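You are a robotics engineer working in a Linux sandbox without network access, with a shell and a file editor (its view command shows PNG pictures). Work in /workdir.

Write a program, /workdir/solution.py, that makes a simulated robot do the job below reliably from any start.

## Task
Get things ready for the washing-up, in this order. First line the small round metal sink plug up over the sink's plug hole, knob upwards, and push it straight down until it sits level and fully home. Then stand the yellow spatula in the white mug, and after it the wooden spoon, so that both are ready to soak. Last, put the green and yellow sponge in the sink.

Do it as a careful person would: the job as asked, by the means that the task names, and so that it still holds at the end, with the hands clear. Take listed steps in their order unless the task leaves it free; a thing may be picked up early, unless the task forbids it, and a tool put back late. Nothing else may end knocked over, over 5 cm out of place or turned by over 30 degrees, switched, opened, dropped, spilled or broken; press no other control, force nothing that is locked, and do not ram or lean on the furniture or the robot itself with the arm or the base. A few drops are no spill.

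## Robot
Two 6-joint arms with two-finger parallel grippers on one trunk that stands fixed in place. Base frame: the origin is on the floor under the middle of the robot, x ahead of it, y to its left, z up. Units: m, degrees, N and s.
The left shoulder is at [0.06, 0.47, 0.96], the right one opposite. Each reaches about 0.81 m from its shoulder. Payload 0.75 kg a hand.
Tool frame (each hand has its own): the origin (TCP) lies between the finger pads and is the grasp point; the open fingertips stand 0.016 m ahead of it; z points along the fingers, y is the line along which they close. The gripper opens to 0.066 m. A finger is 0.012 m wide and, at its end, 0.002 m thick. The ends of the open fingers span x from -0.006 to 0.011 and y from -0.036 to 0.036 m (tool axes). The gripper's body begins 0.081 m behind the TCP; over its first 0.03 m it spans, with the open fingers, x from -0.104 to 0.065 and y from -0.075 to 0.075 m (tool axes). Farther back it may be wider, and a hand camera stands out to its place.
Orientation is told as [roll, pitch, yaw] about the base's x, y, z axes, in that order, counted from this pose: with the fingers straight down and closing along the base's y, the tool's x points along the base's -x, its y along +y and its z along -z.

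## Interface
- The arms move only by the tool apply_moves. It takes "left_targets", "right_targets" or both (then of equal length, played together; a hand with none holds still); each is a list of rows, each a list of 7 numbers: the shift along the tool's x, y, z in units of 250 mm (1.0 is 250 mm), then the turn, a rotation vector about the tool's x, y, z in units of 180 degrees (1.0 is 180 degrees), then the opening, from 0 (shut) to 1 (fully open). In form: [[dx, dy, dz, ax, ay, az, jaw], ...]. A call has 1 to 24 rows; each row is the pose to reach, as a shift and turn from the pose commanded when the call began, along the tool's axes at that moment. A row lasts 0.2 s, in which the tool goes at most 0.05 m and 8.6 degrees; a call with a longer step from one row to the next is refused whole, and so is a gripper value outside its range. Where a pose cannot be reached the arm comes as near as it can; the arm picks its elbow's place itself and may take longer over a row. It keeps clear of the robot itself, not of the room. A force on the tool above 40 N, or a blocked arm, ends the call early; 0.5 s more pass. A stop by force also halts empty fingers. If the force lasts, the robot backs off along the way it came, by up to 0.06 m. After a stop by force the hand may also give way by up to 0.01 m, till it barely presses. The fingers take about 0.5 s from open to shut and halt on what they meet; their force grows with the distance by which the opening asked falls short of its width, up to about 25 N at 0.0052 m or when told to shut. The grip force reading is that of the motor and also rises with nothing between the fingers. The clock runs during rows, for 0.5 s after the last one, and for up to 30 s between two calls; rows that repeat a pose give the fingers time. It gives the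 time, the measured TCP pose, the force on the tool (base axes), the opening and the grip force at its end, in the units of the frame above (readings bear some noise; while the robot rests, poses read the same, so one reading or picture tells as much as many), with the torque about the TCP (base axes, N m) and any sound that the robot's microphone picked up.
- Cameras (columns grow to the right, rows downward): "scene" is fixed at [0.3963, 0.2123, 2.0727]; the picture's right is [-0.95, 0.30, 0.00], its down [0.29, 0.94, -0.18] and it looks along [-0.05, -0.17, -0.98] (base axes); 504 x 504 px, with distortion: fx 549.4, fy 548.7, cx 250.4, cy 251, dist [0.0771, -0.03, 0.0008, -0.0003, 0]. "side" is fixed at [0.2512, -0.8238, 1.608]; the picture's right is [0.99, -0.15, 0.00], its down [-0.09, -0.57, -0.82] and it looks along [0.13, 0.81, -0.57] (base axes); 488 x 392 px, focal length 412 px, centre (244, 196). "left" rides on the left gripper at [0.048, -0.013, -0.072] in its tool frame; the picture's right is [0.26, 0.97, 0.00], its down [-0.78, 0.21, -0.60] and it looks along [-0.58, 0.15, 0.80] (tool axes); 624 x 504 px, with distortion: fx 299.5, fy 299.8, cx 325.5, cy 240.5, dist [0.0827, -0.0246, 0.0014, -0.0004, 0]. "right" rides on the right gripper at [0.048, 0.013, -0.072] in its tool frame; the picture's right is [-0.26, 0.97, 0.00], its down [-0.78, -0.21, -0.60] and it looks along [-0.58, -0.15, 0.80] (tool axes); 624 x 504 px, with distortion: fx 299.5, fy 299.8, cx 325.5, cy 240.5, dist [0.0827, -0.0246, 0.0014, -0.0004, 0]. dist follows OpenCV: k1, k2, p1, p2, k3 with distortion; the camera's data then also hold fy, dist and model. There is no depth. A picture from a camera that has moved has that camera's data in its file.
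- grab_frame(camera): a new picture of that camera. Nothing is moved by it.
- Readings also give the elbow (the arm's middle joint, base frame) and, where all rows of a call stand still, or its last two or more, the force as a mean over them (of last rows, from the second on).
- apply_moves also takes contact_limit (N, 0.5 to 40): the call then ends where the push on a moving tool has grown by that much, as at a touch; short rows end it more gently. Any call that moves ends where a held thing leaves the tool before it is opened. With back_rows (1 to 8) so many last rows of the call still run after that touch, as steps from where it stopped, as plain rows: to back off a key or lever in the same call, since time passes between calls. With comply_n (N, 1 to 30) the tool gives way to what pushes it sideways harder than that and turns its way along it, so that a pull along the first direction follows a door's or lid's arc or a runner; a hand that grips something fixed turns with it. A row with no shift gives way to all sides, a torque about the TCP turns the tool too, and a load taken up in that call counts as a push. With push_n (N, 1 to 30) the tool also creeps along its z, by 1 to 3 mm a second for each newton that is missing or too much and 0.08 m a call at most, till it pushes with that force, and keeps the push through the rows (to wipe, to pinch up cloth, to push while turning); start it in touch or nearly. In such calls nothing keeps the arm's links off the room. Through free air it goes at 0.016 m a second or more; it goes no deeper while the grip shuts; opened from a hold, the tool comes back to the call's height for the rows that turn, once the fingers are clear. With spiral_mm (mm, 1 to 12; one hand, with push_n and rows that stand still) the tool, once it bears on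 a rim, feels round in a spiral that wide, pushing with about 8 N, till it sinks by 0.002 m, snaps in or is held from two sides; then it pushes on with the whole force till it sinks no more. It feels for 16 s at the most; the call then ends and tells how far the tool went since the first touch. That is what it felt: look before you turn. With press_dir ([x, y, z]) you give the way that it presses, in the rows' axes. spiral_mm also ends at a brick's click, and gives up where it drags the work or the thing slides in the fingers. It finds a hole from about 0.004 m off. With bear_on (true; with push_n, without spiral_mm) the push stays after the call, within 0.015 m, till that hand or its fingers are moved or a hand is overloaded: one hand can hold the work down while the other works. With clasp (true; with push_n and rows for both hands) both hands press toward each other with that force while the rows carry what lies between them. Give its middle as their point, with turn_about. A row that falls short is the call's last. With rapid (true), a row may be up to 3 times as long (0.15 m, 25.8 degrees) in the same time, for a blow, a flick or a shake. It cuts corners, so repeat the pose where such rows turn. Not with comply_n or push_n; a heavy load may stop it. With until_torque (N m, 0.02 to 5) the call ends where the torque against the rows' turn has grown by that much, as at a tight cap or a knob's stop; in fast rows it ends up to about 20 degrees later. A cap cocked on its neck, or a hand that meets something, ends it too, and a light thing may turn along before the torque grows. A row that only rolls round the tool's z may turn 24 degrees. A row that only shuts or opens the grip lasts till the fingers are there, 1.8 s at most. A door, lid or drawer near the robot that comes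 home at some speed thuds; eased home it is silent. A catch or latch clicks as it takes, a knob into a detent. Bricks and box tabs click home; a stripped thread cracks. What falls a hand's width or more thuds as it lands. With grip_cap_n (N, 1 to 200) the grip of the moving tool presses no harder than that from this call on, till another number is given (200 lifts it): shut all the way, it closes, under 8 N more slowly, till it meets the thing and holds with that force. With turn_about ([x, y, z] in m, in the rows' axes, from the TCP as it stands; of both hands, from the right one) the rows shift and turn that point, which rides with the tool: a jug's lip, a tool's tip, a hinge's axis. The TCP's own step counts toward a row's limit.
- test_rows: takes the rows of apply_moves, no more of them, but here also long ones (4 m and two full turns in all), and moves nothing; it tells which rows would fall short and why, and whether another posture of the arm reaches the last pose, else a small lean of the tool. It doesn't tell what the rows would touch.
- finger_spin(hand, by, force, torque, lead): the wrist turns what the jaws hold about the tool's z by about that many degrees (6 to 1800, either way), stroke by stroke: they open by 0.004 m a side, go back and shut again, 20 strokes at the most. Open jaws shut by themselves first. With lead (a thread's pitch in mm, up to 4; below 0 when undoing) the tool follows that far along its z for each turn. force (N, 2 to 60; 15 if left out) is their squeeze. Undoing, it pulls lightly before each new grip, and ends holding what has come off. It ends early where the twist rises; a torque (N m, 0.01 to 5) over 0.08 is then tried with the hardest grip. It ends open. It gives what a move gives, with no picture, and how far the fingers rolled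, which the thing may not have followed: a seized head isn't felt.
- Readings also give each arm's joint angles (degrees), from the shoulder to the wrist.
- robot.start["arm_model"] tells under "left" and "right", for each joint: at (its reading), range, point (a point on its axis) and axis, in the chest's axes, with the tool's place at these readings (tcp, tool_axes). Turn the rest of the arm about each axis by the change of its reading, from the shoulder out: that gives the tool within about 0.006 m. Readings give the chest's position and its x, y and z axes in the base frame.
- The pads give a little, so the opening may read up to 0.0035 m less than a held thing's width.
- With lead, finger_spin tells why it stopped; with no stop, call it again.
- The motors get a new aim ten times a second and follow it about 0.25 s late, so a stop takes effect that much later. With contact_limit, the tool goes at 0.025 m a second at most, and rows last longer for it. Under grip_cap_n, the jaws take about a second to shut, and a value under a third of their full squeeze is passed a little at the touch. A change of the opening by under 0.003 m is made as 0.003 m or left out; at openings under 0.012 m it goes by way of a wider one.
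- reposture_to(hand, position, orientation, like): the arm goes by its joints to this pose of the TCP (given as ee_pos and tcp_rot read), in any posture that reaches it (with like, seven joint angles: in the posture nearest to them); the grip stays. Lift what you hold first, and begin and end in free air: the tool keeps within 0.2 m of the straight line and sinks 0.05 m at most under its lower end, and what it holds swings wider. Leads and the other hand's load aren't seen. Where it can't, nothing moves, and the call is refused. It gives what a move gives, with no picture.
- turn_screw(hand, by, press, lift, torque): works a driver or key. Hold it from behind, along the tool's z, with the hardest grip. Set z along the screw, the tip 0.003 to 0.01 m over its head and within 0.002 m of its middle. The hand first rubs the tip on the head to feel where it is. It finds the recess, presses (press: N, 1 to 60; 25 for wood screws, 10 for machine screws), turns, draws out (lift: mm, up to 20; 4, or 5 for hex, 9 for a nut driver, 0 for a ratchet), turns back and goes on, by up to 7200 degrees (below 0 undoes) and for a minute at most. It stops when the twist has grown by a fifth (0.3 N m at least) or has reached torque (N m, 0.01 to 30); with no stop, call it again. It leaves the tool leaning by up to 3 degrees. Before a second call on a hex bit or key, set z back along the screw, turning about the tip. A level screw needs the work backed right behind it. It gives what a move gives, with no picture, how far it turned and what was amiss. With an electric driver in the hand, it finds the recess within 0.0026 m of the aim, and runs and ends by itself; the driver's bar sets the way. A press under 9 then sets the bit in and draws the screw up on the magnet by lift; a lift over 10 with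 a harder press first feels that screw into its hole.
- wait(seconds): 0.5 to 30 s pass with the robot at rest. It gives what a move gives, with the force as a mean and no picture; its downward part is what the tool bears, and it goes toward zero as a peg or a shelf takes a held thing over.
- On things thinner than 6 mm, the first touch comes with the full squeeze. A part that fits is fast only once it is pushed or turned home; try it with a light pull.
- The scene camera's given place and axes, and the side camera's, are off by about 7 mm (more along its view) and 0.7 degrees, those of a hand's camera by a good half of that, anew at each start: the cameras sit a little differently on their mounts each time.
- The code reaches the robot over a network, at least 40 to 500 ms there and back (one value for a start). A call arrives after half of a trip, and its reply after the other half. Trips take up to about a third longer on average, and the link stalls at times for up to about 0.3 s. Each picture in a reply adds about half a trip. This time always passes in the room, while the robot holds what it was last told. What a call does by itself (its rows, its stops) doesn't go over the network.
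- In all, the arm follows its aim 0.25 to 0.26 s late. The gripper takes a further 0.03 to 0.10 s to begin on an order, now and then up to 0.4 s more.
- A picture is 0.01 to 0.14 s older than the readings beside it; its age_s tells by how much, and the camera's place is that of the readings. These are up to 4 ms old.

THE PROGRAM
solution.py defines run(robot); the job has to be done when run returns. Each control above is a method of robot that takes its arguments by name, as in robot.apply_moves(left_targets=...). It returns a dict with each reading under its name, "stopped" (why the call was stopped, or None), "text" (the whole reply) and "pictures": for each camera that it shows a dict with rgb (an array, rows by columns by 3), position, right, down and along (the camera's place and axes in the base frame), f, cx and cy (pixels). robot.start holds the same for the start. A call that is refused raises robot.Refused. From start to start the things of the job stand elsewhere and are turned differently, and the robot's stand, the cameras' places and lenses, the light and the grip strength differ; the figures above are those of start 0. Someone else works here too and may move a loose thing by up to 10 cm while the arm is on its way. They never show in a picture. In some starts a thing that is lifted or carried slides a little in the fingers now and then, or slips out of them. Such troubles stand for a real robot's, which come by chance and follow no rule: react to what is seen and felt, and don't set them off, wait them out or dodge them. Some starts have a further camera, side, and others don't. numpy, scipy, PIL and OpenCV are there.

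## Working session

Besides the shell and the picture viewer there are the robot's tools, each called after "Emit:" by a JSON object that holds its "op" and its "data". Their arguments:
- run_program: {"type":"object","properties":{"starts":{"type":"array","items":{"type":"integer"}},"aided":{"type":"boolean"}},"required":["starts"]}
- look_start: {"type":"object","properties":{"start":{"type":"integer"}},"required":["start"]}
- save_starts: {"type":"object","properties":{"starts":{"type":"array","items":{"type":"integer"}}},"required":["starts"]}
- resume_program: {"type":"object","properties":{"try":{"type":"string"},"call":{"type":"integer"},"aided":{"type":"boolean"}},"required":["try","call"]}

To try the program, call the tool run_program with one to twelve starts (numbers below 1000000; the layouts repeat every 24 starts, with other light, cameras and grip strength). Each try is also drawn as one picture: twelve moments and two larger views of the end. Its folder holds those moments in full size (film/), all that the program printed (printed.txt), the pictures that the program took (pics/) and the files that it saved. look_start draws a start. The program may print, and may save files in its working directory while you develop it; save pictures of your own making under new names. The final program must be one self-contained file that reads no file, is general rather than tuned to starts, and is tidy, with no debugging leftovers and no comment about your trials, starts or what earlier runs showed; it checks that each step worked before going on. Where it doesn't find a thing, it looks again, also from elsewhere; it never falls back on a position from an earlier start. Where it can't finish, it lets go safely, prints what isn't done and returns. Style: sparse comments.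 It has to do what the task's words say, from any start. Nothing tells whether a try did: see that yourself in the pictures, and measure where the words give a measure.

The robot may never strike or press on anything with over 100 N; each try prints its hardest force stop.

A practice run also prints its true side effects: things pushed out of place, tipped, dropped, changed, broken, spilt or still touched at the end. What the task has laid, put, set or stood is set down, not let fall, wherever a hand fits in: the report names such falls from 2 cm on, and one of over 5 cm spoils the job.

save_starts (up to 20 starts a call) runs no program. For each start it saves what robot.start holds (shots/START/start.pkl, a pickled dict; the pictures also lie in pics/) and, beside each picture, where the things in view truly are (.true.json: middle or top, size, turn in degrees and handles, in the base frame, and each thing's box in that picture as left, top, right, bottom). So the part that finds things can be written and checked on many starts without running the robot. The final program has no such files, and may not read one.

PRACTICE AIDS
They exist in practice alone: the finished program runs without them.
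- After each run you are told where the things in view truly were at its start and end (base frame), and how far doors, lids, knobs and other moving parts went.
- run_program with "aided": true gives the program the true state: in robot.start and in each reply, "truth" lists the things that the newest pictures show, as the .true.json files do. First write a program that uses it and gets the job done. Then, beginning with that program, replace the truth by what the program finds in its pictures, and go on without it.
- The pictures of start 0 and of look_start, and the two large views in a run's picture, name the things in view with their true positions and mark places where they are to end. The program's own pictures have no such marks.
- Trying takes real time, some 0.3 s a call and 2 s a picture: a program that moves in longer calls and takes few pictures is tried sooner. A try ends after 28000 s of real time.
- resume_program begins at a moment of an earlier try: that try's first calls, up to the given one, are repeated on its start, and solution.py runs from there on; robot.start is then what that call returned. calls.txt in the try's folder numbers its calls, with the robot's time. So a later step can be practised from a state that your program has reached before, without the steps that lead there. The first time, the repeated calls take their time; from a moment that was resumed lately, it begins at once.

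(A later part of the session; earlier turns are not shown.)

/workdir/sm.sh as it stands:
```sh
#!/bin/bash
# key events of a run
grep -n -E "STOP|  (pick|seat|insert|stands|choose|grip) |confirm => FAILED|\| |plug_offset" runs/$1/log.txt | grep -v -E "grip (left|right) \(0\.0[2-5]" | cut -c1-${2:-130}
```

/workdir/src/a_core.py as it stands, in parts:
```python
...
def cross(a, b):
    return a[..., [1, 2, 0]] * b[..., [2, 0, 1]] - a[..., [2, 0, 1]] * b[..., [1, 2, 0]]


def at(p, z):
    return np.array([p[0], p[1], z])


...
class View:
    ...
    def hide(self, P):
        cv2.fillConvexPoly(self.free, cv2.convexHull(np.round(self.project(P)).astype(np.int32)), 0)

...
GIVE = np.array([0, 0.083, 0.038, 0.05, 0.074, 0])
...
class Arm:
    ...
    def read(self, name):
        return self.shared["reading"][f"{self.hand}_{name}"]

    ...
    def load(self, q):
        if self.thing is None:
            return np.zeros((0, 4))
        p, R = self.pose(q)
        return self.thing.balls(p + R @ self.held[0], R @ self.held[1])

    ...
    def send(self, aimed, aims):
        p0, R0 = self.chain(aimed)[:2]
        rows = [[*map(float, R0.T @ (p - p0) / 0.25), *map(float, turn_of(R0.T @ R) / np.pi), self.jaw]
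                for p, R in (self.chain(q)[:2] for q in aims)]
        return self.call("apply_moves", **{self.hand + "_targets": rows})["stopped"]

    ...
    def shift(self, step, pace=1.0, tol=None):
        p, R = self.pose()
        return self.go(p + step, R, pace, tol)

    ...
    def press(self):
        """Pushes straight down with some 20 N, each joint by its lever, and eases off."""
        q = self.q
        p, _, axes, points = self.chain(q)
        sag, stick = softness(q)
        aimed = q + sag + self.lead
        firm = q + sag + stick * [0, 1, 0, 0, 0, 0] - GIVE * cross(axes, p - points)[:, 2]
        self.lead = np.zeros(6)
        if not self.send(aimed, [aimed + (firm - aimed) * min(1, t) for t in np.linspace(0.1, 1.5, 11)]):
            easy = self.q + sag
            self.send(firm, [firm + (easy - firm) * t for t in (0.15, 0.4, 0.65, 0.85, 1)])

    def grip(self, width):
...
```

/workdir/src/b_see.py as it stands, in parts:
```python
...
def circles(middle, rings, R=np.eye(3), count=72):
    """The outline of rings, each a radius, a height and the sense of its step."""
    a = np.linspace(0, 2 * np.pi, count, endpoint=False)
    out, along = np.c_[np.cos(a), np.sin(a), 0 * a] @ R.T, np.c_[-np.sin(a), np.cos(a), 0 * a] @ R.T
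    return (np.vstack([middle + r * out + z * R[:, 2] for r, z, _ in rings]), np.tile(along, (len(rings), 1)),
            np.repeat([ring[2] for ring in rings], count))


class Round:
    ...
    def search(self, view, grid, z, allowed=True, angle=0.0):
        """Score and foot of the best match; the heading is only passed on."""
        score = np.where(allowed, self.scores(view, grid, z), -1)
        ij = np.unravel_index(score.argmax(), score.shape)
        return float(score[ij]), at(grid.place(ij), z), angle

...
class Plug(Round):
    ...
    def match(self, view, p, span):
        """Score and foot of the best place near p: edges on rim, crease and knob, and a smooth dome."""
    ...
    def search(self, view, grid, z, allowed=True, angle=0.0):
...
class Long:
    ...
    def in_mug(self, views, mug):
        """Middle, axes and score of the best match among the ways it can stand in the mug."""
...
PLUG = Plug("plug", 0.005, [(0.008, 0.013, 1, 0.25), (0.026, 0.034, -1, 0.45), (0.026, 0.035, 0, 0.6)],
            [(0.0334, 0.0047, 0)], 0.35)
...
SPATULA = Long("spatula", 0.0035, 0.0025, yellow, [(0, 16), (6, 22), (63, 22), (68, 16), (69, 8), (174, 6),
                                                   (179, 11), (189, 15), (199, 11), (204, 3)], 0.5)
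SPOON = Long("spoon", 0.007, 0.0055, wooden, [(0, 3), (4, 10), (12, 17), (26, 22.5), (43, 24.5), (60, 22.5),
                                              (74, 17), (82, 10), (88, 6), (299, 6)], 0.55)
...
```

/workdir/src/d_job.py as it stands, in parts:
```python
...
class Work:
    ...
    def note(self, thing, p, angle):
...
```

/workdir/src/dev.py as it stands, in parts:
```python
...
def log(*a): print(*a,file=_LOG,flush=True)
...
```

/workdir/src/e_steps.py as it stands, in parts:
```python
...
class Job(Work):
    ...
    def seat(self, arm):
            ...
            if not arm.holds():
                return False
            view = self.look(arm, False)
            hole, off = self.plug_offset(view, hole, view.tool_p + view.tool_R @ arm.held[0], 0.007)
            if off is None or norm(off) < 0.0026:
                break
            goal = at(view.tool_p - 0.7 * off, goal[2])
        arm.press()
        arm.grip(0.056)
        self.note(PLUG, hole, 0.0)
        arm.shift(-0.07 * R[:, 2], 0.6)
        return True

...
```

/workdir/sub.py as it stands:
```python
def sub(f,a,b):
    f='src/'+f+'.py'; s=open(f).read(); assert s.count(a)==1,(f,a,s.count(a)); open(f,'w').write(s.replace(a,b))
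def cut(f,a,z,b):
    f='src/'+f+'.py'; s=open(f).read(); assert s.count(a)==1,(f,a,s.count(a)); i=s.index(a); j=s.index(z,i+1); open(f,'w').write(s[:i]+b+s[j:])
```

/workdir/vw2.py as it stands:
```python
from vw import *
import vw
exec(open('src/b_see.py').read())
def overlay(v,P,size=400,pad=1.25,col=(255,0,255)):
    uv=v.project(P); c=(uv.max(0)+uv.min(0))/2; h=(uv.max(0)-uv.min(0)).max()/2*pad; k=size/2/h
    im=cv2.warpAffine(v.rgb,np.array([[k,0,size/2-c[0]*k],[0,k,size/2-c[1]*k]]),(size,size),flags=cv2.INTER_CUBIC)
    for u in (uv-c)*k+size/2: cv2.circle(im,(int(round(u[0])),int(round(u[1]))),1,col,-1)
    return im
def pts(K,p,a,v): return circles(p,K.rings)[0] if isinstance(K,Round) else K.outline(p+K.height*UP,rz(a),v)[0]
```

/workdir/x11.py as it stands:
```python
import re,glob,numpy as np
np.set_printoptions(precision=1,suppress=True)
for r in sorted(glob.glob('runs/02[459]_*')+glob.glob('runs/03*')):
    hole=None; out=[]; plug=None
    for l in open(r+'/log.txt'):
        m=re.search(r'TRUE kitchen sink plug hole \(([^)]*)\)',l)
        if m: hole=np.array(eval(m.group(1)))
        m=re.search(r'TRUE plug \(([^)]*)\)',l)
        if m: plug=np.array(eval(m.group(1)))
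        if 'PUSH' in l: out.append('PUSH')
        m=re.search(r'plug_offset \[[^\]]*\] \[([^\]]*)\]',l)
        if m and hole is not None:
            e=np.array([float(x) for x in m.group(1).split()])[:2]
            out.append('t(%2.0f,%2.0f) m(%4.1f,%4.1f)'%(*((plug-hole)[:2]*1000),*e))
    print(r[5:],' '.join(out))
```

Emit:
{"op": "run_program", "data": {"starts": [16,17,0,22,1,2,3,8], "aided": true}}

```text
start 16: the program ran to its end; ended at 316 s after 209 calls; force stops 0; side effects: none; picture: runs/032_start16/film.png
truly, at the start (base frame, m): plug middle [0.321, -0.029, 0.923], turned 117.0 degrees; kitchen sink plug hole top [0.623, -0.11, 0.74], turned -90.0 degrees; spatula middle [0.421, 0.286, 0.913], turned 87.0 degrees; mug middle [0.52, 0.254, 0.957], turned 82.0 degrees; wooden spoon middle [0.301, 0.234, 0.918], turned -89.0 degrees; sponge middle [0.326, -0.227, 0.926]; sink bowl inside top [0.593, -0.11, 0.74], turned -90.0 degrees; milk pan middle [0.414, -0.732, 1.007], turned 160.0 degrees; kettle switch middle [0.573, 0.313, 0.948], turned to 0.0 degrees (shut 0.0, open 14.0)
truly, at the end (base frame, m): plug middle [0.625, -0.112, 0.753], turned 102.0 degrees; kitchen sink plug hole top [0.623, -0.11, 0.74], turned -90.0 degrees; spatula middle [0.553, 0.233, 1.015], turned -4.0 degrees; mug middle [0.521, 0.254, 0.957], turned 82.0 degrees; wooden spoon middle [0.469, 0.239, 1.059], turned -5.0 degrees; sponge middle [0.506, -0.074, 0.756]; sink bowl inside top [0.593, -0.11, 0.74], turned -90.0 degrees; milk pan middle [0.414, -0.732, 1.007], turned 160.0 degrees; kettle switch middle [0.573, 0.313, 0.948], turned to 0.0 degrees (shut 0.0, open 14.0)
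truly, parts that move: kettle switch turns from 0 (shut) to 14 (open) degrees: 0 at the start, 0 to 0 on the way, 0 at the end; top kitchen unit drawer slides from 0 (shut) to 475 (open) mm: 0 at the start, 0 to 0 on the way, 0 at the end; tap spout turns from 0 (shut) to 60 (open) degrees: 0 at the start, 0 to 0 on the way, 0 at the end; second kitchen unit drawer slides from 0 (shut) to 475 (open) mm: 0 at the start, 0 to 0 on the way, 0 at the end; kitchen unit sink cupboard door turns from 0 (shut) to 94 (open) degrees: 0 at the start, 0 to 0 on the way, 0 at the end; kettle lid turns from 0 (shut) to 82 (open) degrees: -0 at the start, -0 to -0 on the way, -0 at the end; wall cupboard light button slides from 0 (shut) to 2 (open) mm: -0 at the start, -0 to -0 on the way, -0 at the end; tap lever turns from 0 (shut) to 40 (open) degrees: 0 at the start, 0 to 0 on the way, 0 at the end
All done.

start 17: the program ran to its end; ended at 429 s after 214 calls; force stops 0; side effects: none; picture: runs/032_start17/film.png
truly, at the start (base frame, m): plug middle [0.266, -0.176, 0.923], turned 42.0 degrees; kitchen sink plug hole top [0.573, -0.261, 0.74], turned -90.0 degrees; spatula middle [0.372, 0.242, 0.913], turned 89.0 degrees; mug middle [0.407, 0.042, 0.957], turned 3.0 degrees; wooden spoon middle [0.28, 0.1, 0.918], turned -90.0 degrees; sponge middle [0.265, -0.34, 0.926]; sink bowl inside top [0.543, -0.261, 0.74], turned -90.0 degrees; tap spout middle [0.7, -0.261, 1.182], turned to 0.0 degrees (shut 0.0, open 60.0); kettle lid middle [0.621, 0.214, 1.125], turned to -0.0 degrees (shut 0.0, open 82.0); kettle switch middle [0.523, 0.162, 0.948], turned to 0.0 degrees (shut 0.0, open 14.0)
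truly, at the end (base frame, m): plug middle [0.573, -0.262, 0.753], turned 11.0 degrees; kitchen sink plug hole top [0.573, -0.261, 0.74], turned -90.0 degrees; spatula middle [0.418, 0.021, 1.017], turned -35.0 degrees; mug middle [0.407, 0.042, 0.957], turned 3.0 degrees; wooden spoon middle [0.341, 0.063, 1.054], turned -26.0 degrees; sponge middle [0.453, -0.194, 0.756]; sink bowl inside top [0.543, -0.261, 0.74], turned -90.0 degrees; milk pan middle [0.364, -0.882, 1.007], turned 160.0 degrees
truly, parts that move: tap spout turns from 0 (shut) to 60 (open) degrees: 0 at the start, 0 to 0 on the way, 0 at the end; kettle lid turns from 0 (shut) to 82 (open) degrees: -0 at the start, -0 to -0 on the way, -0 at the end; kettle switch turns from 0 (shut) to 14 (open) degrees: 0 at the start, 0 to 0 on the way, 0 at the end; top kitchen unit drawer slides from 0 (shut) to 475 (open) mm: 0 at the start, 0 to 0 on the way, 0 at the end; tap lever turns from 0 (shut) to 40 (open) degrees: 0 at the start, 0 to 0 on the way, 0 at the end; second kitchen unit drawer slides from 0 (shut) to 475 (open) mm: 0 at the start, 0 to 0 on the way, 0 at the end; kitchen unit sink cupboard door turns from 0 (shut) to 94 (open) degrees: 0 at the start, 0 to 0 on the way, 0 at the end
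All done.

start 0: the program ran to its end; ended at 277 s after 163 calls; force stops 0; side effects: none; picture: runs/032_start0/film.png
truly, at the start (base frame, m): plug middle [0.339, -0.052, 0.925], turned 3.0 degrees; kitchen sink plug hole top [0.623, -0.21, 0.74], turned -90.0 degrees; spatula middle [0.4, 0.268, 0.913], turned -90.0 degrees; mug middle [0.5, 0.264, 0.957], turned 60.0 degrees; wooden spoon middle [0.33, 0.15, 0.918], turned -90.0 degrees; sponge middle [0.318, -0.344, 0.927]; sink bowl inside top [0.593, -0.21, 0.74], turned -90.0 degrees; kettle lid middle [0.671, 0.265, 1.125], turned to -0.0 degrees (shut 0.0, open 82.0); kettle switch middle [0.573, 0.213, 0.948], turned to 0.0 degrees (shut 0.0, open 14.0)
truly, at the end (base frame, m): plug middle [0.624, -0.211, 0.753], turned -24.0 degrees; kitchen sink plug hole top [0.623, -0.21, 0.74], turned -90.0 degrees; spatula middle [0.525, 0.244, 1.011], turned -4.0 degrees; mug middle [0.499, 0.263, 0.957], turned 61.0 degrees; wooden spoon middle [0.447, 0.253, 1.063], turned -9.0 degrees; sponge middle [0.524, -0.149, 0.756]; sink bowl inside top [0.593, -0.21, 0.74], turned -90.0 degrees; milk pan middle [0.414, -0.832, 1.007], turned 160.0 degrees
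truly, parts that move: kettle lid turns from 0 (shut) to 82 (open) degrees: -0 at the start, -0 to -0 on the way, -0 at the end; kettle switch turns from 0 (shut) to 14 (open) degrees: 0 at the start, 0 to 0 on the way, 0 at the end; top kitchen unit drawer slides from 0 (shut) to 475 (open) mm: 0 at the start, 0 to 0 on the way, 0 at the end; tap spout turns from 0 (shut) to 60 (open) degrees: 0 at the start, 0 to 0 on the way, 0 at the end; tap lever turns from 0 (shut) to 40 (open) degrees: 0 at the start, 0 to 0 on the way, 0 at the end; second kitchen unit drawer slides from 0 (shut) to 475 (open) mm: 0 at the start, 0 to 0 on the way, 0 at the end; kitchen unit sink cupboard door turns from 0 (shut) to 94 (open) degrees: 0 at the start, 0 to 0 on the way, 0 at the end; third kitchen unit drawer slides from 0 (shut) to 475 (open) mm: 0 at the start, 0 to 0 on the way, 0 at the end
All done.

start 22: the program ran to its end; ended at 260 s after 168 calls; force stops 0; side effects: none; picture: runs/032_start22/film.png
truly, at the start (base frame, m): plug middle [0.262, -0.099, 0.923], turned 17.0 degrees; kitchen sink plug hole top [0.573, -0.211, 0.74], turned -90.0 degrees; spatula middle [0.423, 0.251, 0.913], turned 42.0 degrees; mug middle [0.417, 0.07, 0.957], turned 107.0 degrees; wooden spoon middle [0.258, 0.153, 0.918], turned -91.0 degrees; sponge middle [0.268, -0.259, 0.927]; sink bowl inside top [0.543, -0.211, 0.74], turned -90.0 degrees; kettle lid middle [0.621, 0.264, 1.125], turned to -0.0 degrees (shut 0.0, open 82.0); kettle switch middle [0.523, 0.212, 0.948], turned to 0.0 degrees (shut 0.0, open 14.0); kettle middle [0.62, 0.236, 1.024], turned -90.0 degrees
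truly, at the end (base frame, m): plug middle [0.571, -0.21, 0.753], turned -14.0 degrees; kitchen sink plug hole top [0.573, -0.211, 0.74], turned -90.0 degrees; spatula middle [0.452, 0.035, 1.011], turned -32.0 degrees; mug middle [0.417, 0.07, 0.957], turned 106.0 degrees; wooden spoon middle [0.385, 0.068, 1.064], turned -21.0 degrees; sponge middle [0.473, -0.145, 0.756]; sink bowl inside top [0.543, -0.211, 0.74], turned -90.0 degrees; milk pan middle [0.364, -0.832, 1.007], turned 160.0 degrees
truly, parts that move: kettle lid turns from 0 (shut) to 82 (open) degrees: -0 at the start, -0 to -0 on the way, -0 at the end; kettle switch turns from 0 (shut) to 14 (open) degrees: 0 at the start, 0 to 0 on the way, 0 at the end; tap spout turns from 0 (shut) to 60 (open) degrees: 0 at the start, 0 to 0 on the way, 0 at the end; tap lever turns from 0 (shut) to 40 (open) degrees: 0 at the start, 0 to 0 on the way, 0 at the end; top kitchen unit drawer slides from 0 (shut) to 475 (open) mm: 0 at the start, 0 to 0 on the way, 0 at the end; second kitchen unit drawer slides from 0 (shut) to 475 (open) mm: 0 at the start, 0 to 0 on the way, 0 at the end; kitchen unit sink cupboard door turns from 0 (shut) to 94 (open) degrees: 0 at the start, 0 to 0 on the way, 0 at the end
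All done.

start 1: the program ran to its end; ended at 324 s after 168 calls; force stops 0; side effects: none; picture: runs/032_start1/film.png
truly, at the start (base frame, m): plug middle [0.366, -0.044, 0.923], turned -105.0 degrees; kitchen sink plug hole top [0.673, -0.161, 0.74], turned -90.0 degrees; spatula middle [0.486, 0.394, 0.913], turned -180.0 degrees; mug middle [0.52, 0.189, 0.957], turned 123.0 degrees; wooden spoon middle [0.361, 0.181, 0.918], turned 90.0 degrees; sponge middle [0.366, -0.314, 0.926]; sink bowl inside top [0.643, -0.161, 0.74], turned -90.0 degrees
truly, at the end (base frame, m): plug middle [0.675, -0.159, 0.753], turned -127.0 degrees; kitchen sink plug hole top [0.673, -0.161, 0.74], turned -90.0 degrees; spatula middle [0.564, 0.165, 1.012], turned -15.0 degrees; mug middle [0.52, 0.189, 0.957], turned 123.0 degrees; wooden spoon middle [0.484, 0.18, 1.062], turned -7.0 degrees; sponge middle [0.57, -0.095, 0.756]; sink bowl inside top [0.643, -0.161, 0.74], turned -90.0 degrees; milk pan middle [0.464, -0.782, 1.007], turned 160.0 degrees
truly, parts that move: kettle switch turns from 0 (shut) to 14 (open) degrees: 0 at the start, 0 to 0 on the way, 0 at the end; top kitchen unit drawer slides from 0 (shut) to 475 (open) mm: 0 at the start, 0 to 0 on the way, 0 at the end; tap spout turns from 0 (shut) to 60 (open) degrees: 0 at the start, 0 to 0 on the way, 0 at the end; tap lever turns from 0 (shut) to 40 (open) degrees: 0 at the start, 0 to 0 on the way, 0 at the end; second kitchen unit drawer slides from 0 (shut) to 475 (open) mm: 0 at the start, 0 to 0 on the way, 0 at the end; kitchen unit sink cupboard door turns from 0 (shut) to 94 (open) degrees: 0 at the start, 0 to 0 on the way, 0 at the end; kettle lid turns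 from 0 (shut) to 82 (open) degrees: -0 at the start, -0 to -0 on the way, -0 at the end
All done.

start 2: the program ran to its end; ended at 269 s after 168 calls; force stops 0; side effects: none; picture: runs/032_start2/film.png
truly, at the start (base frame, m): plug middle [0.323, -0.105, 0.923], turned 161.0 degrees; kitchen sink plug hole top [0.623, -0.211, 0.74], turned -90.0 degrees; spatula middle [0.418, 0.352, 0.913], turned -173.0 degrees; mug middle [0.496, 0.236, 0.957], turned -102.0 degrees; wooden spoon middle [0.33, 0.15, 0.918], turned -90.0 degrees; sponge middle [0.324, -0.269, 0.926]; sink bowl inside top [0.593, -0.211, 0.74], turned -90.0 degrees; kettle switch middle [0.573, 0.212, 0.948], turned to 0.0 degrees (shut 0.0, open 14.0); kettle lid middle [0.671, 0.264, 1.125], turned to -0.0 degrees (shut 0.0, open 82.0)
truly, at the end (base frame, m): plug middle [0.623, -0.211, 0.753], turned 132.0 degrees; kitchen sink plug hole top [0.623, -0.211, 0.74], turned -90.0 degrees; spatula middle [0.535, 0.252, 1.012], turned -4.0 degrees; mug middle [0.496, 0.236, 0.957], turned -102.0 degrees; wooden spoon middle [0.455, 0.259, 1.062], turned -7.0 degrees; sponge middle [0.505, -0.174, 0.756]; sink bowl inside top [0.593, -0.211, 0.74], turned -90.0 degrees; milk pan middle [0.414, -0.832, 1.007], turned 160.0 degrees
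truly, parts that move: kettle switch turns from 0 (shut) to 14 (open) degrees: 0 at the start, 0 to 0 on the way, 0 at the end; kettle lid turns from 0 (shut) to 82 (open) degrees: -0 at the start, -0 to -0 on the way, -0 at the end; top kitchen unit drawer slides from 0 (shut) to 475 (open) mm: 0 at the start, 0 to 0 on the way, 0 at the end; tap spout turns from 0 (shut) to 60 (open) degrees: 0 at the start, 0 to 0 on the way, 0 at the end; tap lever turns from 0 (shut) to 40 (open) degrees: 0 at the start, 0 to 0 on the way, 0 at the end; second kitchen unit drawer slides from 0 (shut) to 475 (open) mm: 0 at the start, 0 to 0 on the way, 0 at the end; kitchen unit sink cupboard door turns from 0 (shut) to 94 (open) degrees: 0 at the start, 0 to 0 on the way, 0 at the end; wall cupboard light button slides from 0 (shut) to 2 (open) mm: -0 at the start, -0 to -0 on the way, -0 at the end
All done.

start 3: the program ran to its end; ended at 302 s after 164 calls; force stops 0; side effects: none; picture: runs/032_start3/film.png
truly, at the start (base frame, m): plug middle [0.261, -0.051, 0.923], turned -78.0 degrees; kitchen sink plug hole top [0.573, -0.21, 0.74], turned -90.0 degrees; spatula middle [0.351, 0.293, 0.913], turned 95.0 degrees; mug middle [0.45, 0.208, 0.957], turned 90.0 degrees; wooden spoon middle [0.261, 0.155, 0.918], turned 91.0 degrees; sponge middle [0.263, -0.38, 0.926]; sink bowl inside top [0.543, -0.21, 0.74], turned -90.0 degrees; kettle lid middle [0.621, 0.265, 1.125], turned to -0.0 degrees (shut 0.0, open 82.0); tap spout middle [0.7, -0.21, 1.182], turned to 0.0 degrees (shut 0.0, open 60.0); kettle switch middle [0.523, 0.213, 0.948], turned to 0.0 degrees (shut 0.0, open 14.0); kettle middle [0.62, 0.237, 1.024], turned -90.0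 degrees
truly, at the end (base frame, m): plug middle [0.576, -0.209, 0.753], turned -115.0 degrees; kitchen sink plug hole top [0.573, -0.21, 0.74], turned -90.0 degrees; spatula middle [0.439, 0.195, 1.013], turned 157.0 degrees; mug middle [0.45, 0.208, 0.957], turned 90.0 degrees; wooden spoon middle [0.395, 0.2, 1.046], turned -8.0 degrees; sponge middle [0.465, -0.143, 0.756]; sink bowl inside top [0.543, -0.21, 0.74], turned -90.0 degrees; milk pan middle [0.364, -0.832, 1.007], turned 160.0 degrees
truly, parts that move: kettle lid turns from 0 (shut) to 82 (open) degrees: -0 at the start, -0 to -0 on the way, -0 at the end; tap spout turns from 0 (shut) to 60 (open) degrees: 0 at the start, 0 to 0 on the way, 0 at the end; kettle switch turns from 0 (shut) to 14 (open) degrees: 0 at the start, 0 to 0 on the way, 0 at the end; top kitchen unit drawer slides from 0 (shut) to 475 (open) mm: 0 at the start, 0 to 0 on the way, 0 at the end; tap lever turns from 0 (shut) to 40 (open) degrees: 0 at the start, 0 to 0 on the way, 0 at the end; second kitchen unit drawer slides from 0 (shut) to 475 (open) mm: 0 at the start, 0 to 0 on the way, 0 at the end; kitchen unit sink cupboard door turns from 0 (shut) to 94 (open) degrees: 0 at the start, 0 to 0 on the way, 0 at the end
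All done.

start 8: the program ran to its end; ended at 306 s after 191 calls; force stops 0; side effects: none; picture: runs/032_start8/film.png
truly, at the start (base frame, m): plug middle [0.321, -0.181, 0.923], turned -91.0 degrees; kitchen sink plug hole top [0.623, -0.261, 0.74], turned -90.0 degrees; spatula middle [0.4, 0.217, 0.913], turned -90.0 degrees; mug middle [0.485, 0.136, 0.957], turned -102.0 degrees; wooden spoon middle [0.33, 0.1, 0.918], turned -90.0 degrees; sponge middle [0.317, -0.344, 0.926]; sink bowl inside top [0.593, -0.261, 0.74], turned -90.0 degrees
truly, at the end (base frame, m): plug middle [0.623, -0.261, 0.753], turned -119.0 degrees; kitchen sink plug hole top [0.623, -0.261, 0.74], turned -90.0 degrees; spatula middle [0.52, 0.224, 1.011], turned -15.0 degrees; mug middle [0.481, 0.215, 0.957], turned -106.0 degrees; wooden spoon middle [0.445, 0.238, 1.064], turned -8.0 degrees; sponge middle [0.517, -0.199, 0.756]; sink bowl inside top [0.593, -0.261, 0.74], turned -90.0 degrees
truly, parts that move: kettle switch turns from 0 (shut) to 14 (open) degrees: 0 at the start, 0 to 0 on the way, 0 at the end; top kitchen unit drawer slides from 0 (shut) to 475 (open) mm: 0 at the start, 0 to 0 on the way, 0 at the end; kettle lid turns from 0 (shut) to 82 (open) degrees: -0 at the start, -0 to -0 on the way, -0 at the end; tap spout turns from 0 (shut) to 60 (open) degrees: 0 at the start, 0 to 0 on the way, 0 at the end; tap lever turns from 0 (shut) to 40 (open) degrees: 0 at the start, 0 to 0 on the way, 0 at the end; second kitchen unit drawer slides from 0 (shut) to 475 (open) mm: 0 at the start, 0 to 0 on the way, 0 at the end; kitchen unit sink cupboard door turns from 0 (shut) to 94 (open) degrees: 0 at the start, 0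 to 0 on the way, 0 at the end
All done.
```

```bash
cd /workdir && python3 x11.py | grep ^032; grep -h pressF runs/032*/log.txt | paste - - | cut -c1-100; grep -H STOP runs/032*/log.txt | cut -c1-150
```

```text
      pressF [-20.9, -10.3, 21.0]	      pressF [1.5, 1.0, 1.1]
      pressF [-8.9, -4.5, 18.7]	      pressF [8.8, 5.1, -1.4]
      pressF [-10.4, -6.7, 25.5]	      pressF [-14.4, -9.4, 1.3]
      pressF [-21.5, -14.9, 23.9]	      pressF [0.8, 0.1, -0.8]
      pressF [-4.8, -2.2, 18.1]	      pressF [-6.9, -3.0, 2.4]
      pressF [-4.5, -1.8, 17.9]	      pressF [-8.1, -3.7, -0.4]
      pressF [2.1, 1.3, 19.6]	      pressF [6.0, 2.6, -0.5]
      pressF [-3.8, -2.1, 20.4]	      pressF [-1.2, -1.0, -1.3]
      pressF [-12.0, -6.6, 21.4]	      pressF [4.3, 3.1, -0.9]
      pressF [-7.7, -2.5, 18.2]	      pressF [10.3, 4.2, -1.0]
runs/032_start17/log.txt:  STOP left 272.5 stopped in row 4 (left hand): the held thing left the tool; the commanded pose is now the measured one
Traceback (most recent call last):
  File "/workdir/x11.py", line 5, in <module>
    for l in open(r+'/log.txt'):
             ~~~~^^^^^^^^^^^^^^
FileNotFoundError: [Errno 2] No such file or directory: 'runs/031_start16/log.txt'
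```

```bash
cd /workdir && sed -i "s#glob.glob('runs/02\[459\]_\*')+glob.glob('runs/03\*')#[f[:-8] for f in glob.glob('runs/0[3-9]*/log.txt')]#" x11.py; python3 x11.py | grep ^032; for s in 16 17 3 8; do echo == $s; ./sm.sh 032_start$s 110 | grep -v -E "plug_offset|grip"; grep in_mug runs/032_start$s/log.txt; done
```

```text
032_start0 t( 0,-1) m( 0.4,-1.2) PUSH t( 1,-1) m(-0.1,-0.5)
032_start1 t( 0, 1) m( 0.3, 1.6) PUSH t( 2, 2) m( 2.6, 1.0)
032_start16 t( 4,-4) m( 2.4,-1.4) t( 4,-2) m( 2.2,-0.2) PUSH t( 4,-2) m( 5.1,-1.1) t( 2,-6) m( 0.6,-4.4) t( 1,-2) m( 0.8,-1.8) PUSH t( 2,-2) m( 3.2,-0.8)
032_start17 t(-1, 0) m(-0.5,-0.3) PUSH t(-6,11) m(-5.4,11.1) t( 0,-1) m( 1.3,-1.0) PUSH t( 0,-1) m(-0.6,-3.1)
032_start2 t(-1, 0) m( 1.1,-0.6) PUSH t( 0, 0) m( 0.3,-1.9)
032_start22 t(-2, 2) m(-1.1, 0.6) PUSH t(-2, 1) m(-3.1, 0.5)
032_start3 t(-1, 0) m( 0.7, 0.7) PUSH t( 3, 1) m( 2.8, 0.5)
032_start8 t(-2,-1) m(-1.7,-1.9) PUSH t( 0, 0) m(-1.7,-0.3)
== 16
60:   choose plug cost 0.0 p [-0.0011 -0.0018  0.0311] tilt 30 yaw 59 open 0.056
78:   pick => True
109:   seat => True
115:   choose plug cost 0.0 p [-0.0018 -0.0011  0.0311] tilt 30 yaw 31 open 0.056
127:   pick => True
153:   seat => True
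178:   choose spatula cost 0.2 p [-0.0414  0.      0.018 ] tilt 24 yaw 0 open 0.036
195:   pick => True
233:   insert => True
239:   stands => True
256:   choose spoon cost 0.2 p [-0.0239  0.      0.02  ] tilt 24 yaw 0 open 0.036
273:   pick => True
321:   insert => True
329:   stands => True
340:   choose sponge cost -4.2 p [0.0316 0.0166 0.0242] tilt 20 yaw -135 open 0.066
374:   pick => True
   in_mug spatula 1.00 tip [-32.  -8.   9.] lean 35 toward 4
   in_mug spoon 0.93 tip [ 0. -4.  9.] lean 20 toward 173
== 17
54:   choose plug cost 0.0 p [0.0004 0.0006 0.0314] tilt 12 yaw 57 open 0.056
71:   pick => True
93:   seat => True
99:   choose plug cost 0.0 p [0.0007 0.0003 0.0314] tilt 12 yaw 26 open 0.056
111:   pick => True
131:   seat => True
156:   choose spatula cost 0.2 p [-0.0414  0.      0.018 ] tilt 24 yaw 0 open 0.036
173:   pick => True
210:   insert => True
216:   stands => True
232:   choose spoon cost 0.2 p [-0.0239  0.      0.02  ] tilt 24 yaw 0 open 0.036
249:   pick => True
256:      | stopped in row 4 (left hand): the held thing left the tool; the commanded pose is now the measured
257:  STOP left 272.5 stopped in row 4 (left hand): the held thing left the tool; the commanded pose is now th
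259:   insert => FAILED
272:   stands => FAILED
285:   choose spoon cost 0.2 p [-0.0239  0.      0.02  ] tilt 24 yaw 0 open 0.036
302:   pick => True
339:   insert => True
346:   stands => True
364:   choose sponge cost -4.0 p [-0.0316  0.0166  0.0242] tilt 20 yaw -45 open 0.066
397:   pick => True
   in_mug spatula 1.00 tip [-32.   4.   8.] lean 35 toward -23
   in_mug spoon 0.21 tip [  8. -32.   8.] lean 8 toward 180
   in_mug spoon 0.75 tip [16. -4.  8.] lean 26 toward 158
== 3
54:   choose plug cost 0.0 p [0.0003 0.0007 0.0314] tilt 12 yaw 65 open 0.056
71:   pick => True
93:   seat => True
118:   choose spatula cost 0.2 p [-0.0414  0.      0.018 ] tilt 24 yaw 0 open 0.036
135:   pick => True
164:   insert => True
170:   stands => True
186:   choose spoon cost 0.2 p [-0.0239  0.      0.02  ] tilt 24 yaw 0 open 0.036
203:   pick => True
242:   insert => True
249:   stands => True
260:   choose sponge cost -3.7 p [0.0316 0.0166 0.0242] tilt 20 yaw -135 open 0.066
293:   pick => True
   in_mug spatula 1.00 tip [-32.  -8.  10.] lean 35 toward -8
   in_mug spoon 0.75 tip [32.  0. 10.] lean 33 toward 172
== 8
54:   choose plug cost 0.0 p [0.0005 0.0006 0.0314] tilt 12 yaw 47 open 0.056
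73:   pick => True
94:   seat => True
119:   choose spatula cost 5.6 p [-0.0227  0.0008  0.016 ] tilt 0 yaw 14 open 0.036
140:   pick => FAILED
156:   choose spatula cost 2.8 p [-0.0654  0.0004  0.018 ] tilt 24 yaw -7 open 0.036
174:   pick => True
211:   insert => True
217:   stands => True
233:   choose spoon cost 0.2 p [-0.0239  0.      0.02  ] tilt 24 yaw 0 open 0.036
250:   pick => True
287:   insert => True
294:   stands => True
305:   choose sponge cost -5.4 p [-0.0316  0.0166  0.0242] tilt 20 yaw -45 open 0.066
315:   confirm => FAILED
323:   pick => FAILED
332:   choose sponge cost -5.0 p [0.0316 0.0166 0.0242] tilt 20 yaw -135 open 0.066
365:   pick => True
   in_mug spatula 1.00 tip [-32.  -8.   7.] lean 35 toward -4
   in_mug spoon 0.98 tip [ 0. -4.  7.] lean 16 toward 171
```

View /workdir/runs/032_start3/film.png

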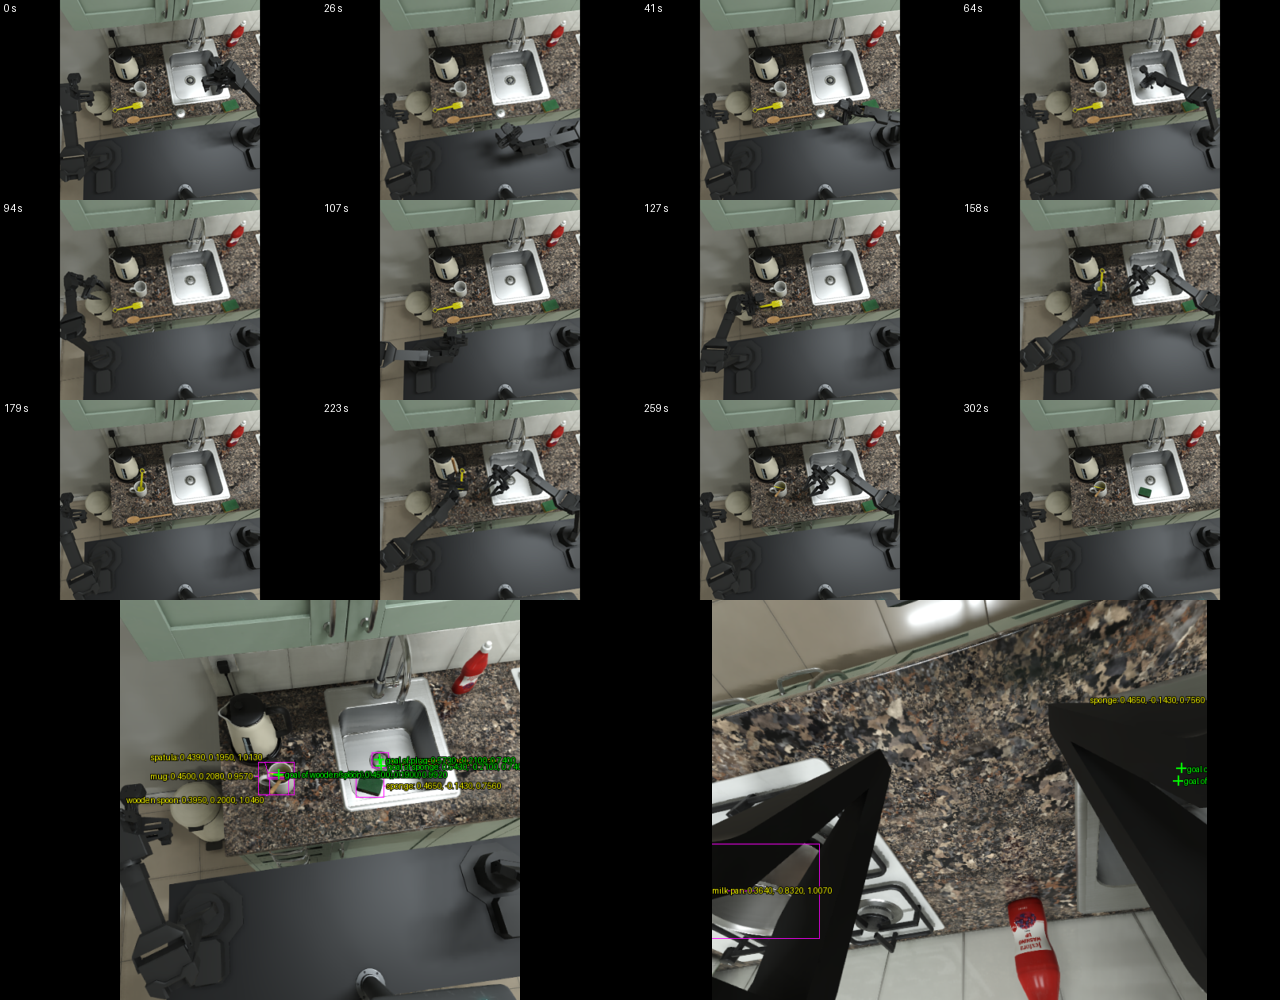

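```bash
cd /workdir && sed -n '72,99p' runs/032_start17/log.txt | cut -c1-170; echo; sed -n '119,156p' runs/032_start8/log.txt | cut -c1-170; echo; sed -n '298,332p' runs/032_start8/log.txt | cut -c1-150
```

```text
   route right margin 0.000
    mv r 72.1 n 5 to [ 0.4253 -0.1995  0.9742] err [-1.4  1.8  2.8] 0.7 q [34 10 95 -1 63  8] F [-14 -10  -6] w 0.0197 
   route right margin 0.000
    mv r 74.4 n 6 to [ 0.5047 -0.1717  0.8208] err [-0.7  0.  -0.5] 0.6 q [31 36 84  0 48  6] F [-16  -8   3] w 0.0197 
      TRUE plug (0.51, -0.198, 0.804) 11.0 0
  view 8 right t 75.9  fixed False tcp [ 0.5052 -0.1716  0.821 ] innov [0.5 0.  0.2] [ 0. -0. -0.]
   search plug hole 0.42 [ 0.57   -0.2366  0.74  ] 0
   refine plug hole [ 0.5666 -0.2333  0.7437] 0 fits 0.79 seen 0.60
   refine plug [ 0.5042 -0.1722  0.7913] 0 fits 0.79 seen 0.67
    mv r 79.0 n 5 to [ 0.5686 -0.2309  0.8083] err [ 0.3  1.2 -0.1] 0.4 q [22 43 75  2 51 -4] F [-21  -8   2] w 0.0197 
    mv r 81.0 n 2 to [ 0.5681 -0.2335  0.7717] err [-0.2 -1.4  0.2] 0.2 q [22 46 76  2 46 -5] F [0 1 6] w 0.0197 
      TRUE plug (0.572, -0.261, 0.754) 11.0 0
  view 9 right t 82.5  fixed False tcp [ 0.5682 -0.2336  0.7715] innov [ 0.1 -0.1 -0.2] [ 0.1  0.  -0.1]
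   refine plug hole [ 0.5672 -0.2335  0.7442] 0 fits 0.95 seen 0.51
   match 0.46 [ 0.5667 -0.2337  0.7442] span 0.007
   plug_offset [ 0.5672 -0.2335  0.7442] [-0.5 -0.3  0. ]
      pressF [-4.8, -2.2, 18.1]
      pressF [-6.9, -3.0, 2.4]
   press PUSH at [ 0.5675 -0.2336  0.7658]
   grip right (0.056,) -> 0.0557 force 0.2
    mv r 92.2 n 4 to [ 0.5546 -0.2399  0.8322] err [-0.3 -0.2 -2.9] 0.1 q [22 37 80  1 51 -5] F [20  8 -5] w 0.0557 
   seat => True
      TRUE plug (0.567, -0.25, 0.753) 11.0 0
  view 10 right t 93.7  fixed False tcp [ 0.5543 -0.2401  0.8323] innov [-0.3 -0.2  0.1] [-0.  0. -0.]
   refine plug hole [ 0.567  -0.2333  0.7449] 0 fits 0.82 seen 0.90
   match 0.61 [ 0.5616 -0.2223  0.7449] span 0.05
   plug_offset [ 0.567  -0.2333  0.7449] [-5.4 11.1  0. ]
   choose plug cost 0.0 p [0.0007 0.0003 0.0314] tilt 12 yaw 26 open 0.056

   choose spatula cost 5.6 p [-0.0227  0.0008  0.016 ] tilt 0 yaw 14 open 0.036
   grip left (0.036,) -> 0.036 force 0.1
   route left margin 0.000
    mv l 108.0 n 15 to [0.3909 0.1843 1.0482] err [ 0.8 -0.8  2.2] 0.5 q [ -38   16   71    0   95 -142] F [-13  10  -6] w 0.036 
  view 16 left t 109.1  fixed True tcp [0.3914 0.1854 1.0484] innov [0.5 1.  0.2] [-0.  -0.   0.1]
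   search spatula 0.62 [0.39   0.2089 0.91  ] 90
   refine spatula [0.3908 0.206  0.911 ] 90 fits 0.84 seen 0.66
   confirm => True
    mv l 111.6 n 5 to [0.3888 0.1836 0.962 ] err [-1.1  0.3 -0. ] 0.3 q [ -38   18   85    0   79 -142] F [ 3 -2  7] w 0.036 
      TRUE mug (0.481, 0.216, 0.957) -106.0 0
  view 17 left t 112.7  fixed False tcp [0.3886 0.1836 0.9617] innov [-0.2  0.  -0.3] [ 0.  0. -0.]
   search spatula 0.57 [0.3898 0.209  0.91  ] 90
   refine spatula [0.391  0.205  0.9106] 90 fits 0.86 seen 0.63
   confirm => True
    mv l 114.2 n 1 to [0.3907 0.1822 0.9385] err [ 0.6 -0.2  0.6] 0.2 q [ -39   19   88    0   75 -142] F [ 1 -2  6] w 0.036 
    mv l 115.4 n 1 to [0.3927 0.182  0.9311] err [ 2.7 -0.3  6.1] 1.1 q [ -39   20   89    1   73 -143] F [ 7 -6 16] w 0.036 
    mv l 116.6 n 1 to [0.3929 0.1807 0.9314] err [ 2.9 -1.6  6.3] 1.5 q [ -39   19   89    0   72 -142] F [ 8 -8 23] w 0.036 
    mv l 117.8 n 1 to [0.3917 0.1813 0.9315] err [ 1.7 -1.   6.4] 1.2 q [ -39   19   89    0   72 -142] F [ 1 -3 24] w 0.036 
   grip left (0,) -> 0.0 force 16.3
   grip left (0.036,) -> 0.036 force 0.0
    mv l 122.0 n 4 to [0.3881 0.1824 0.9809] err [ -2.7   0.4 -20.6] 3.2 q [ -38   19   80   -1   85 -141] F [ 0  0 -9] w 0.036 
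   pick => FAILED
      TRUE spatula (0.403, 0.218, 0.913) -89.0 0
      TRUE mug (0.481, 0.215, 0.957) -106.0 0
  view 18 scene
   search spatula 0.32 [0.396 0.21  0.91 ] 91
   spot => FAILED
   route left margin 0.000
    mv l 126.7 n 39 to [0.2375 0.52   1.1187] err [-2.5 -0.  -1.3] 0.5 q [ 18 -29 106   0 104  18] F [9 2 8] w 0.036 
  view 19 scene
   search spatula 0.78 [0.393 0.21  0.91 ] 91
   refine spatula [0.3938 0.2087 0.91  ] 91 fits 0.74 seen 1.00
   spot => True
  view 20 scene
   search mug 0.84 [0.4762 0.2224 0.91  ] 0
   refine mug [0.4772 0.2223 0.91  ] 0 fits 1.00 seen 1.00
   spot => True
   choose spatula cost 2.8 p [-0.0654  0.0004  0.018 ] tilt 24 yaw -7 open 0.036

   search sponge 0.38 [ 0.294  -0.3463  0.91  ] 96
   search sponge 0.21 [ 0.312  -0.3943  0.91  ] 127
   search sponge 0.73 [ 0.3    -0.2953  0.91  ] 41
   refine sponge [ 0.2947 -0.3035  0.91  ] 38 fits 0.26 seen 1.00
   refine sponge [ 0.3006 -0.2969  0.91  ] 40 fits 0.14 seen 1.00
   refine sponge [ 0.3052 -0.2963  0.91  ] 40 fits 0.48 seen 0.98
   spot => True
   choose sponge cost -5.4 p [-0.0316  0.0166  0.0242] tilt 20 yaw -45 open 0.066
   route right margin 0.000
    mv r 268.6 n 22 to [ 0.2673 -0.3048  1.0659] err [-3.2 -0.6  1.8] 0.5 q [ 47 -23 114 -12  79  54] F [9 8 5] w 0.066 
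  view 47 right t 269.7  fixed True tcp [ 0.2665 -0.3053  1.0665] innov [-0.9 -0.5  0.7] [-0.2 -0.1 -0.1]
   search sponge 0.31 [ 0.3007 -0.3148  0.91  ] 46
   search sponge 0.03 [ 0.3147 -0.3048  0.91  ] 46
   search sponge 0.40 [ 0.2907 -0.3088  0.91  ] 34
   refine sponge [ 0.2907 -0.3088  0.91  ] 34 fits 0.00 seen 0.85
   refine sponge [ 0.2907 -0.3088  0.91  ] 34 fits 0.00 seen 0.83
   refine sponge [ 0.2895 -0.3073  0.91  ] 31 fits 0.26 seen 1.00
   confirm => FAILED
   search sponge 0.99 [ 0.3067 -0.3548  0.91  ] 122
   search sponge 0.17 [ 0.4027 -0.2108  0.91  ] 95
   search sponge 0.77 [ 0.2947 -0.3368  0.91  ] 123
   refine sponge [ 0.3032 -0.3524  0.9101] 122 fits 0.48 seen 1.00
   refine sponge [ 0.3067 -0.3548  0.91  ] 122 fits 0.00 seen 1.00
   refine sponge [ 0.3079 -0.3541  0.91  ] 121 fits 0.23 seen 1.00
   spot => True
   pick => FAILED
  view 48 scene
   search sponge 0.99 [ 0.3077 -0.3509  0.91  ] 121
   search sponge 0.21 [ 0.3107 -0.3299  0.91  ] 125
   search sponge 0.75 [ 0.2987 -0.3359  0.91  ] 122
   refine sponge [ 0.3075 -0.3511  0.91  ] 121 fits 0.97 seen 1.00
   refine sponge [ 0.3077 -0.3509  0.91  ] 121 fits 0.00 seen 1.00
   refine sponge [ 0.3056 -0.3522  0.91  ] 121 fits 0.29 seen 1.00
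   spot => True
   choose sponge cost -5.0 p [0.0316 0.0166 0.0242] tilt 20 yaw -135 open 0.066
```

```bash
cd /workdir && python3 - <<'E'
from sub import *
sub('a_core','''        firm = q + sag + stick * [0, 1, 0, 0, 0, 0] - GIVE * cross(axes, p - points)[:, 2]
        self.lead = np.zeros(6)
        if not self.send(aimed, [aimed + (firm - aimed) * min(1, t) for t in np.linspace(0.1, 1.5, 11)]):
            easy = self.q + sag
            self.send(firm, [firm + (easy - firm) * t for t in (0.15, 0.4, 0.65, 0.85, 1)])
''','''        down = stick * [0, 1, 0, 0, 0, 0]
        firm = q + sag + down - GIVE * cross(axes, p - points)[:, 2]
        self.lead = np.zeros(6)
        if not self.send(aimed, [aimed + (firm - aimed) * min(1, t) for t in np.linspace(0.1, 1.5, 11)]):
            self.lead = -0.9 * down
            easy = self.q + sag + self.lead
            self.send(firm, [firm + (easy - firm) * t for t in (0.15, 0.4, 0.65, 0.85, 1)])
''')
sub('e_steps','''        arm.grip(0.056)
        self.note(PLUG, hole, 0.0)
        arm.shift(-0.07 * R[:, 2], 0.6)
''','''        arm.grip(0.04)
        self.note(PLUG, hole, 0.0)
        arm.shift(-0.07 * R[:, 2], 0.6)
        arm.grip(0.056)
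''')
E
cat > x17.py <<'E'
from vw2 import *
import re,glob
def mask(view,mug):
    wall = circles(mug, [(0.042, 0, 0), (0.042, 0.095, 0)])[0]; view.hide(wall[(wall - mug) @ at(view.p - mug, 0) > 0]); return view
for r in sorted(glob.glob('runs/03[02]_*')+glob.glob('runs/029*')):
    if 'All done' not in open(r+'/printed.txt').read(): continue
    txt=open(r+'/log.txt').read(); k=int(re.findall(r'view (\d+) scene',txt)[-1]); v=load(f'{r}/view_{k:03d}.pkl'); mug=v.places['mug'][0]; mask(v,mug)
    hole=np.array([float(x) for x in re.search(r'refine plug hole \[([^\]]*)\]',txt).group(1).split()])
    sc,p=PLUG.match(v,hole,0.03); v0=load(f'{r}/view_000.pkl'); sc0,p0=PLUG.match(v0,hole,0.03)
    print(r[5:],'end %.2f %.2f'%(SPOON.in_mug([v],mug)[2],SPATULA.in_mug([v],mug)[2]),'plug %.2f %s  empty %.2f %s'%(sc,np.round((p-hole)[:2]*1000),sc0,np.round((p0-hole)[:2]*1000)))
E
python3 x17.py
```

```text
029_start10 end 1.00 1.00 plug 0.57 [2. 2.]  empty 0.39 [-6. -4.]
029_start11 end 0.88 1.00 plug 0.48 [-2.  2.]  empty 0.33 [-6. -6.]
029_start12 end 0.44 1.00 plug 0.48 [ 1. -4.]  empty 0.44 [ 5. -4.]
029_start13 end 0.85 1.00 plug 0.60 [-4. -1.]  empty 0.33 [-1. 12.]
029_start14 end 0.95 1.00 plug 0.47 [-5.  1.]  empty 0.43 [-6. -7.]
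029_start15 end 0.51 1.00 plug 0.47 [ 1. -1.]  empty 0.41 [-4. -5.]
029_start19 end 1.00 1.00 plug 0.47 [-2.  2.]  empty 0.40 [ 0. -8.]
029_start23 end 1.00 1.00 plug 0.40 [-1. -1.]  empty 0.41 [0. 5.]
030_start13 end 0.79 1.00 plug 0.65 [-4. -1.]  empty 0.33 [-1. 12.]
030_start18 end 1.00 1.00 plug 0.35 [2. 0.]  empty 0.45 [2. 4.]
030_start20 end 0.64 1.00 plug 0.48 [-2.  4.]  empty 0.37 [-8. -6.]
030_start21 end 1.00 1.00 plug 0.40 [-6.  0.]  empty 0.43 [-7. -7.]
030_start22 end 0.64 1.00 plug 0.64 [-2. -1.]  empty 0.38 [-6. -6.]
032_start0 end 0.88 1.00 plug 0.70 [0. 2.]  empty 0.39 [-5. -6.]
032_start1 end 0.78 1.00 plug 0.54 [1. 2.]  empty 0.44 [ 0. -8.]
032_start16 end 1.00 1.00 plug 0.53 [1. 0.]  empty 0.35 [11. -6.]
032_start17 end 0.49 1.00 plug 0.53 [-2.  2.]  empty 0.38 [ 5. -1.]
032_start2 end 1.00 1.00 plug 0.49 [-1.  0.]  empty 0.40 [4. 2.]
032_start22 end 0.54 1.00 plug 0.66 [-2.  1.]  empty 0.38 [-6. -6.]
032_start3 end 0.34 1.00 plug 0.43 [1. 0.]  empty 0.39 [-6. -6.]
032_start8 end 1.00 1.00 plug 0.71 [1. 4.]  empty 0.38 [-6.  0.]
```

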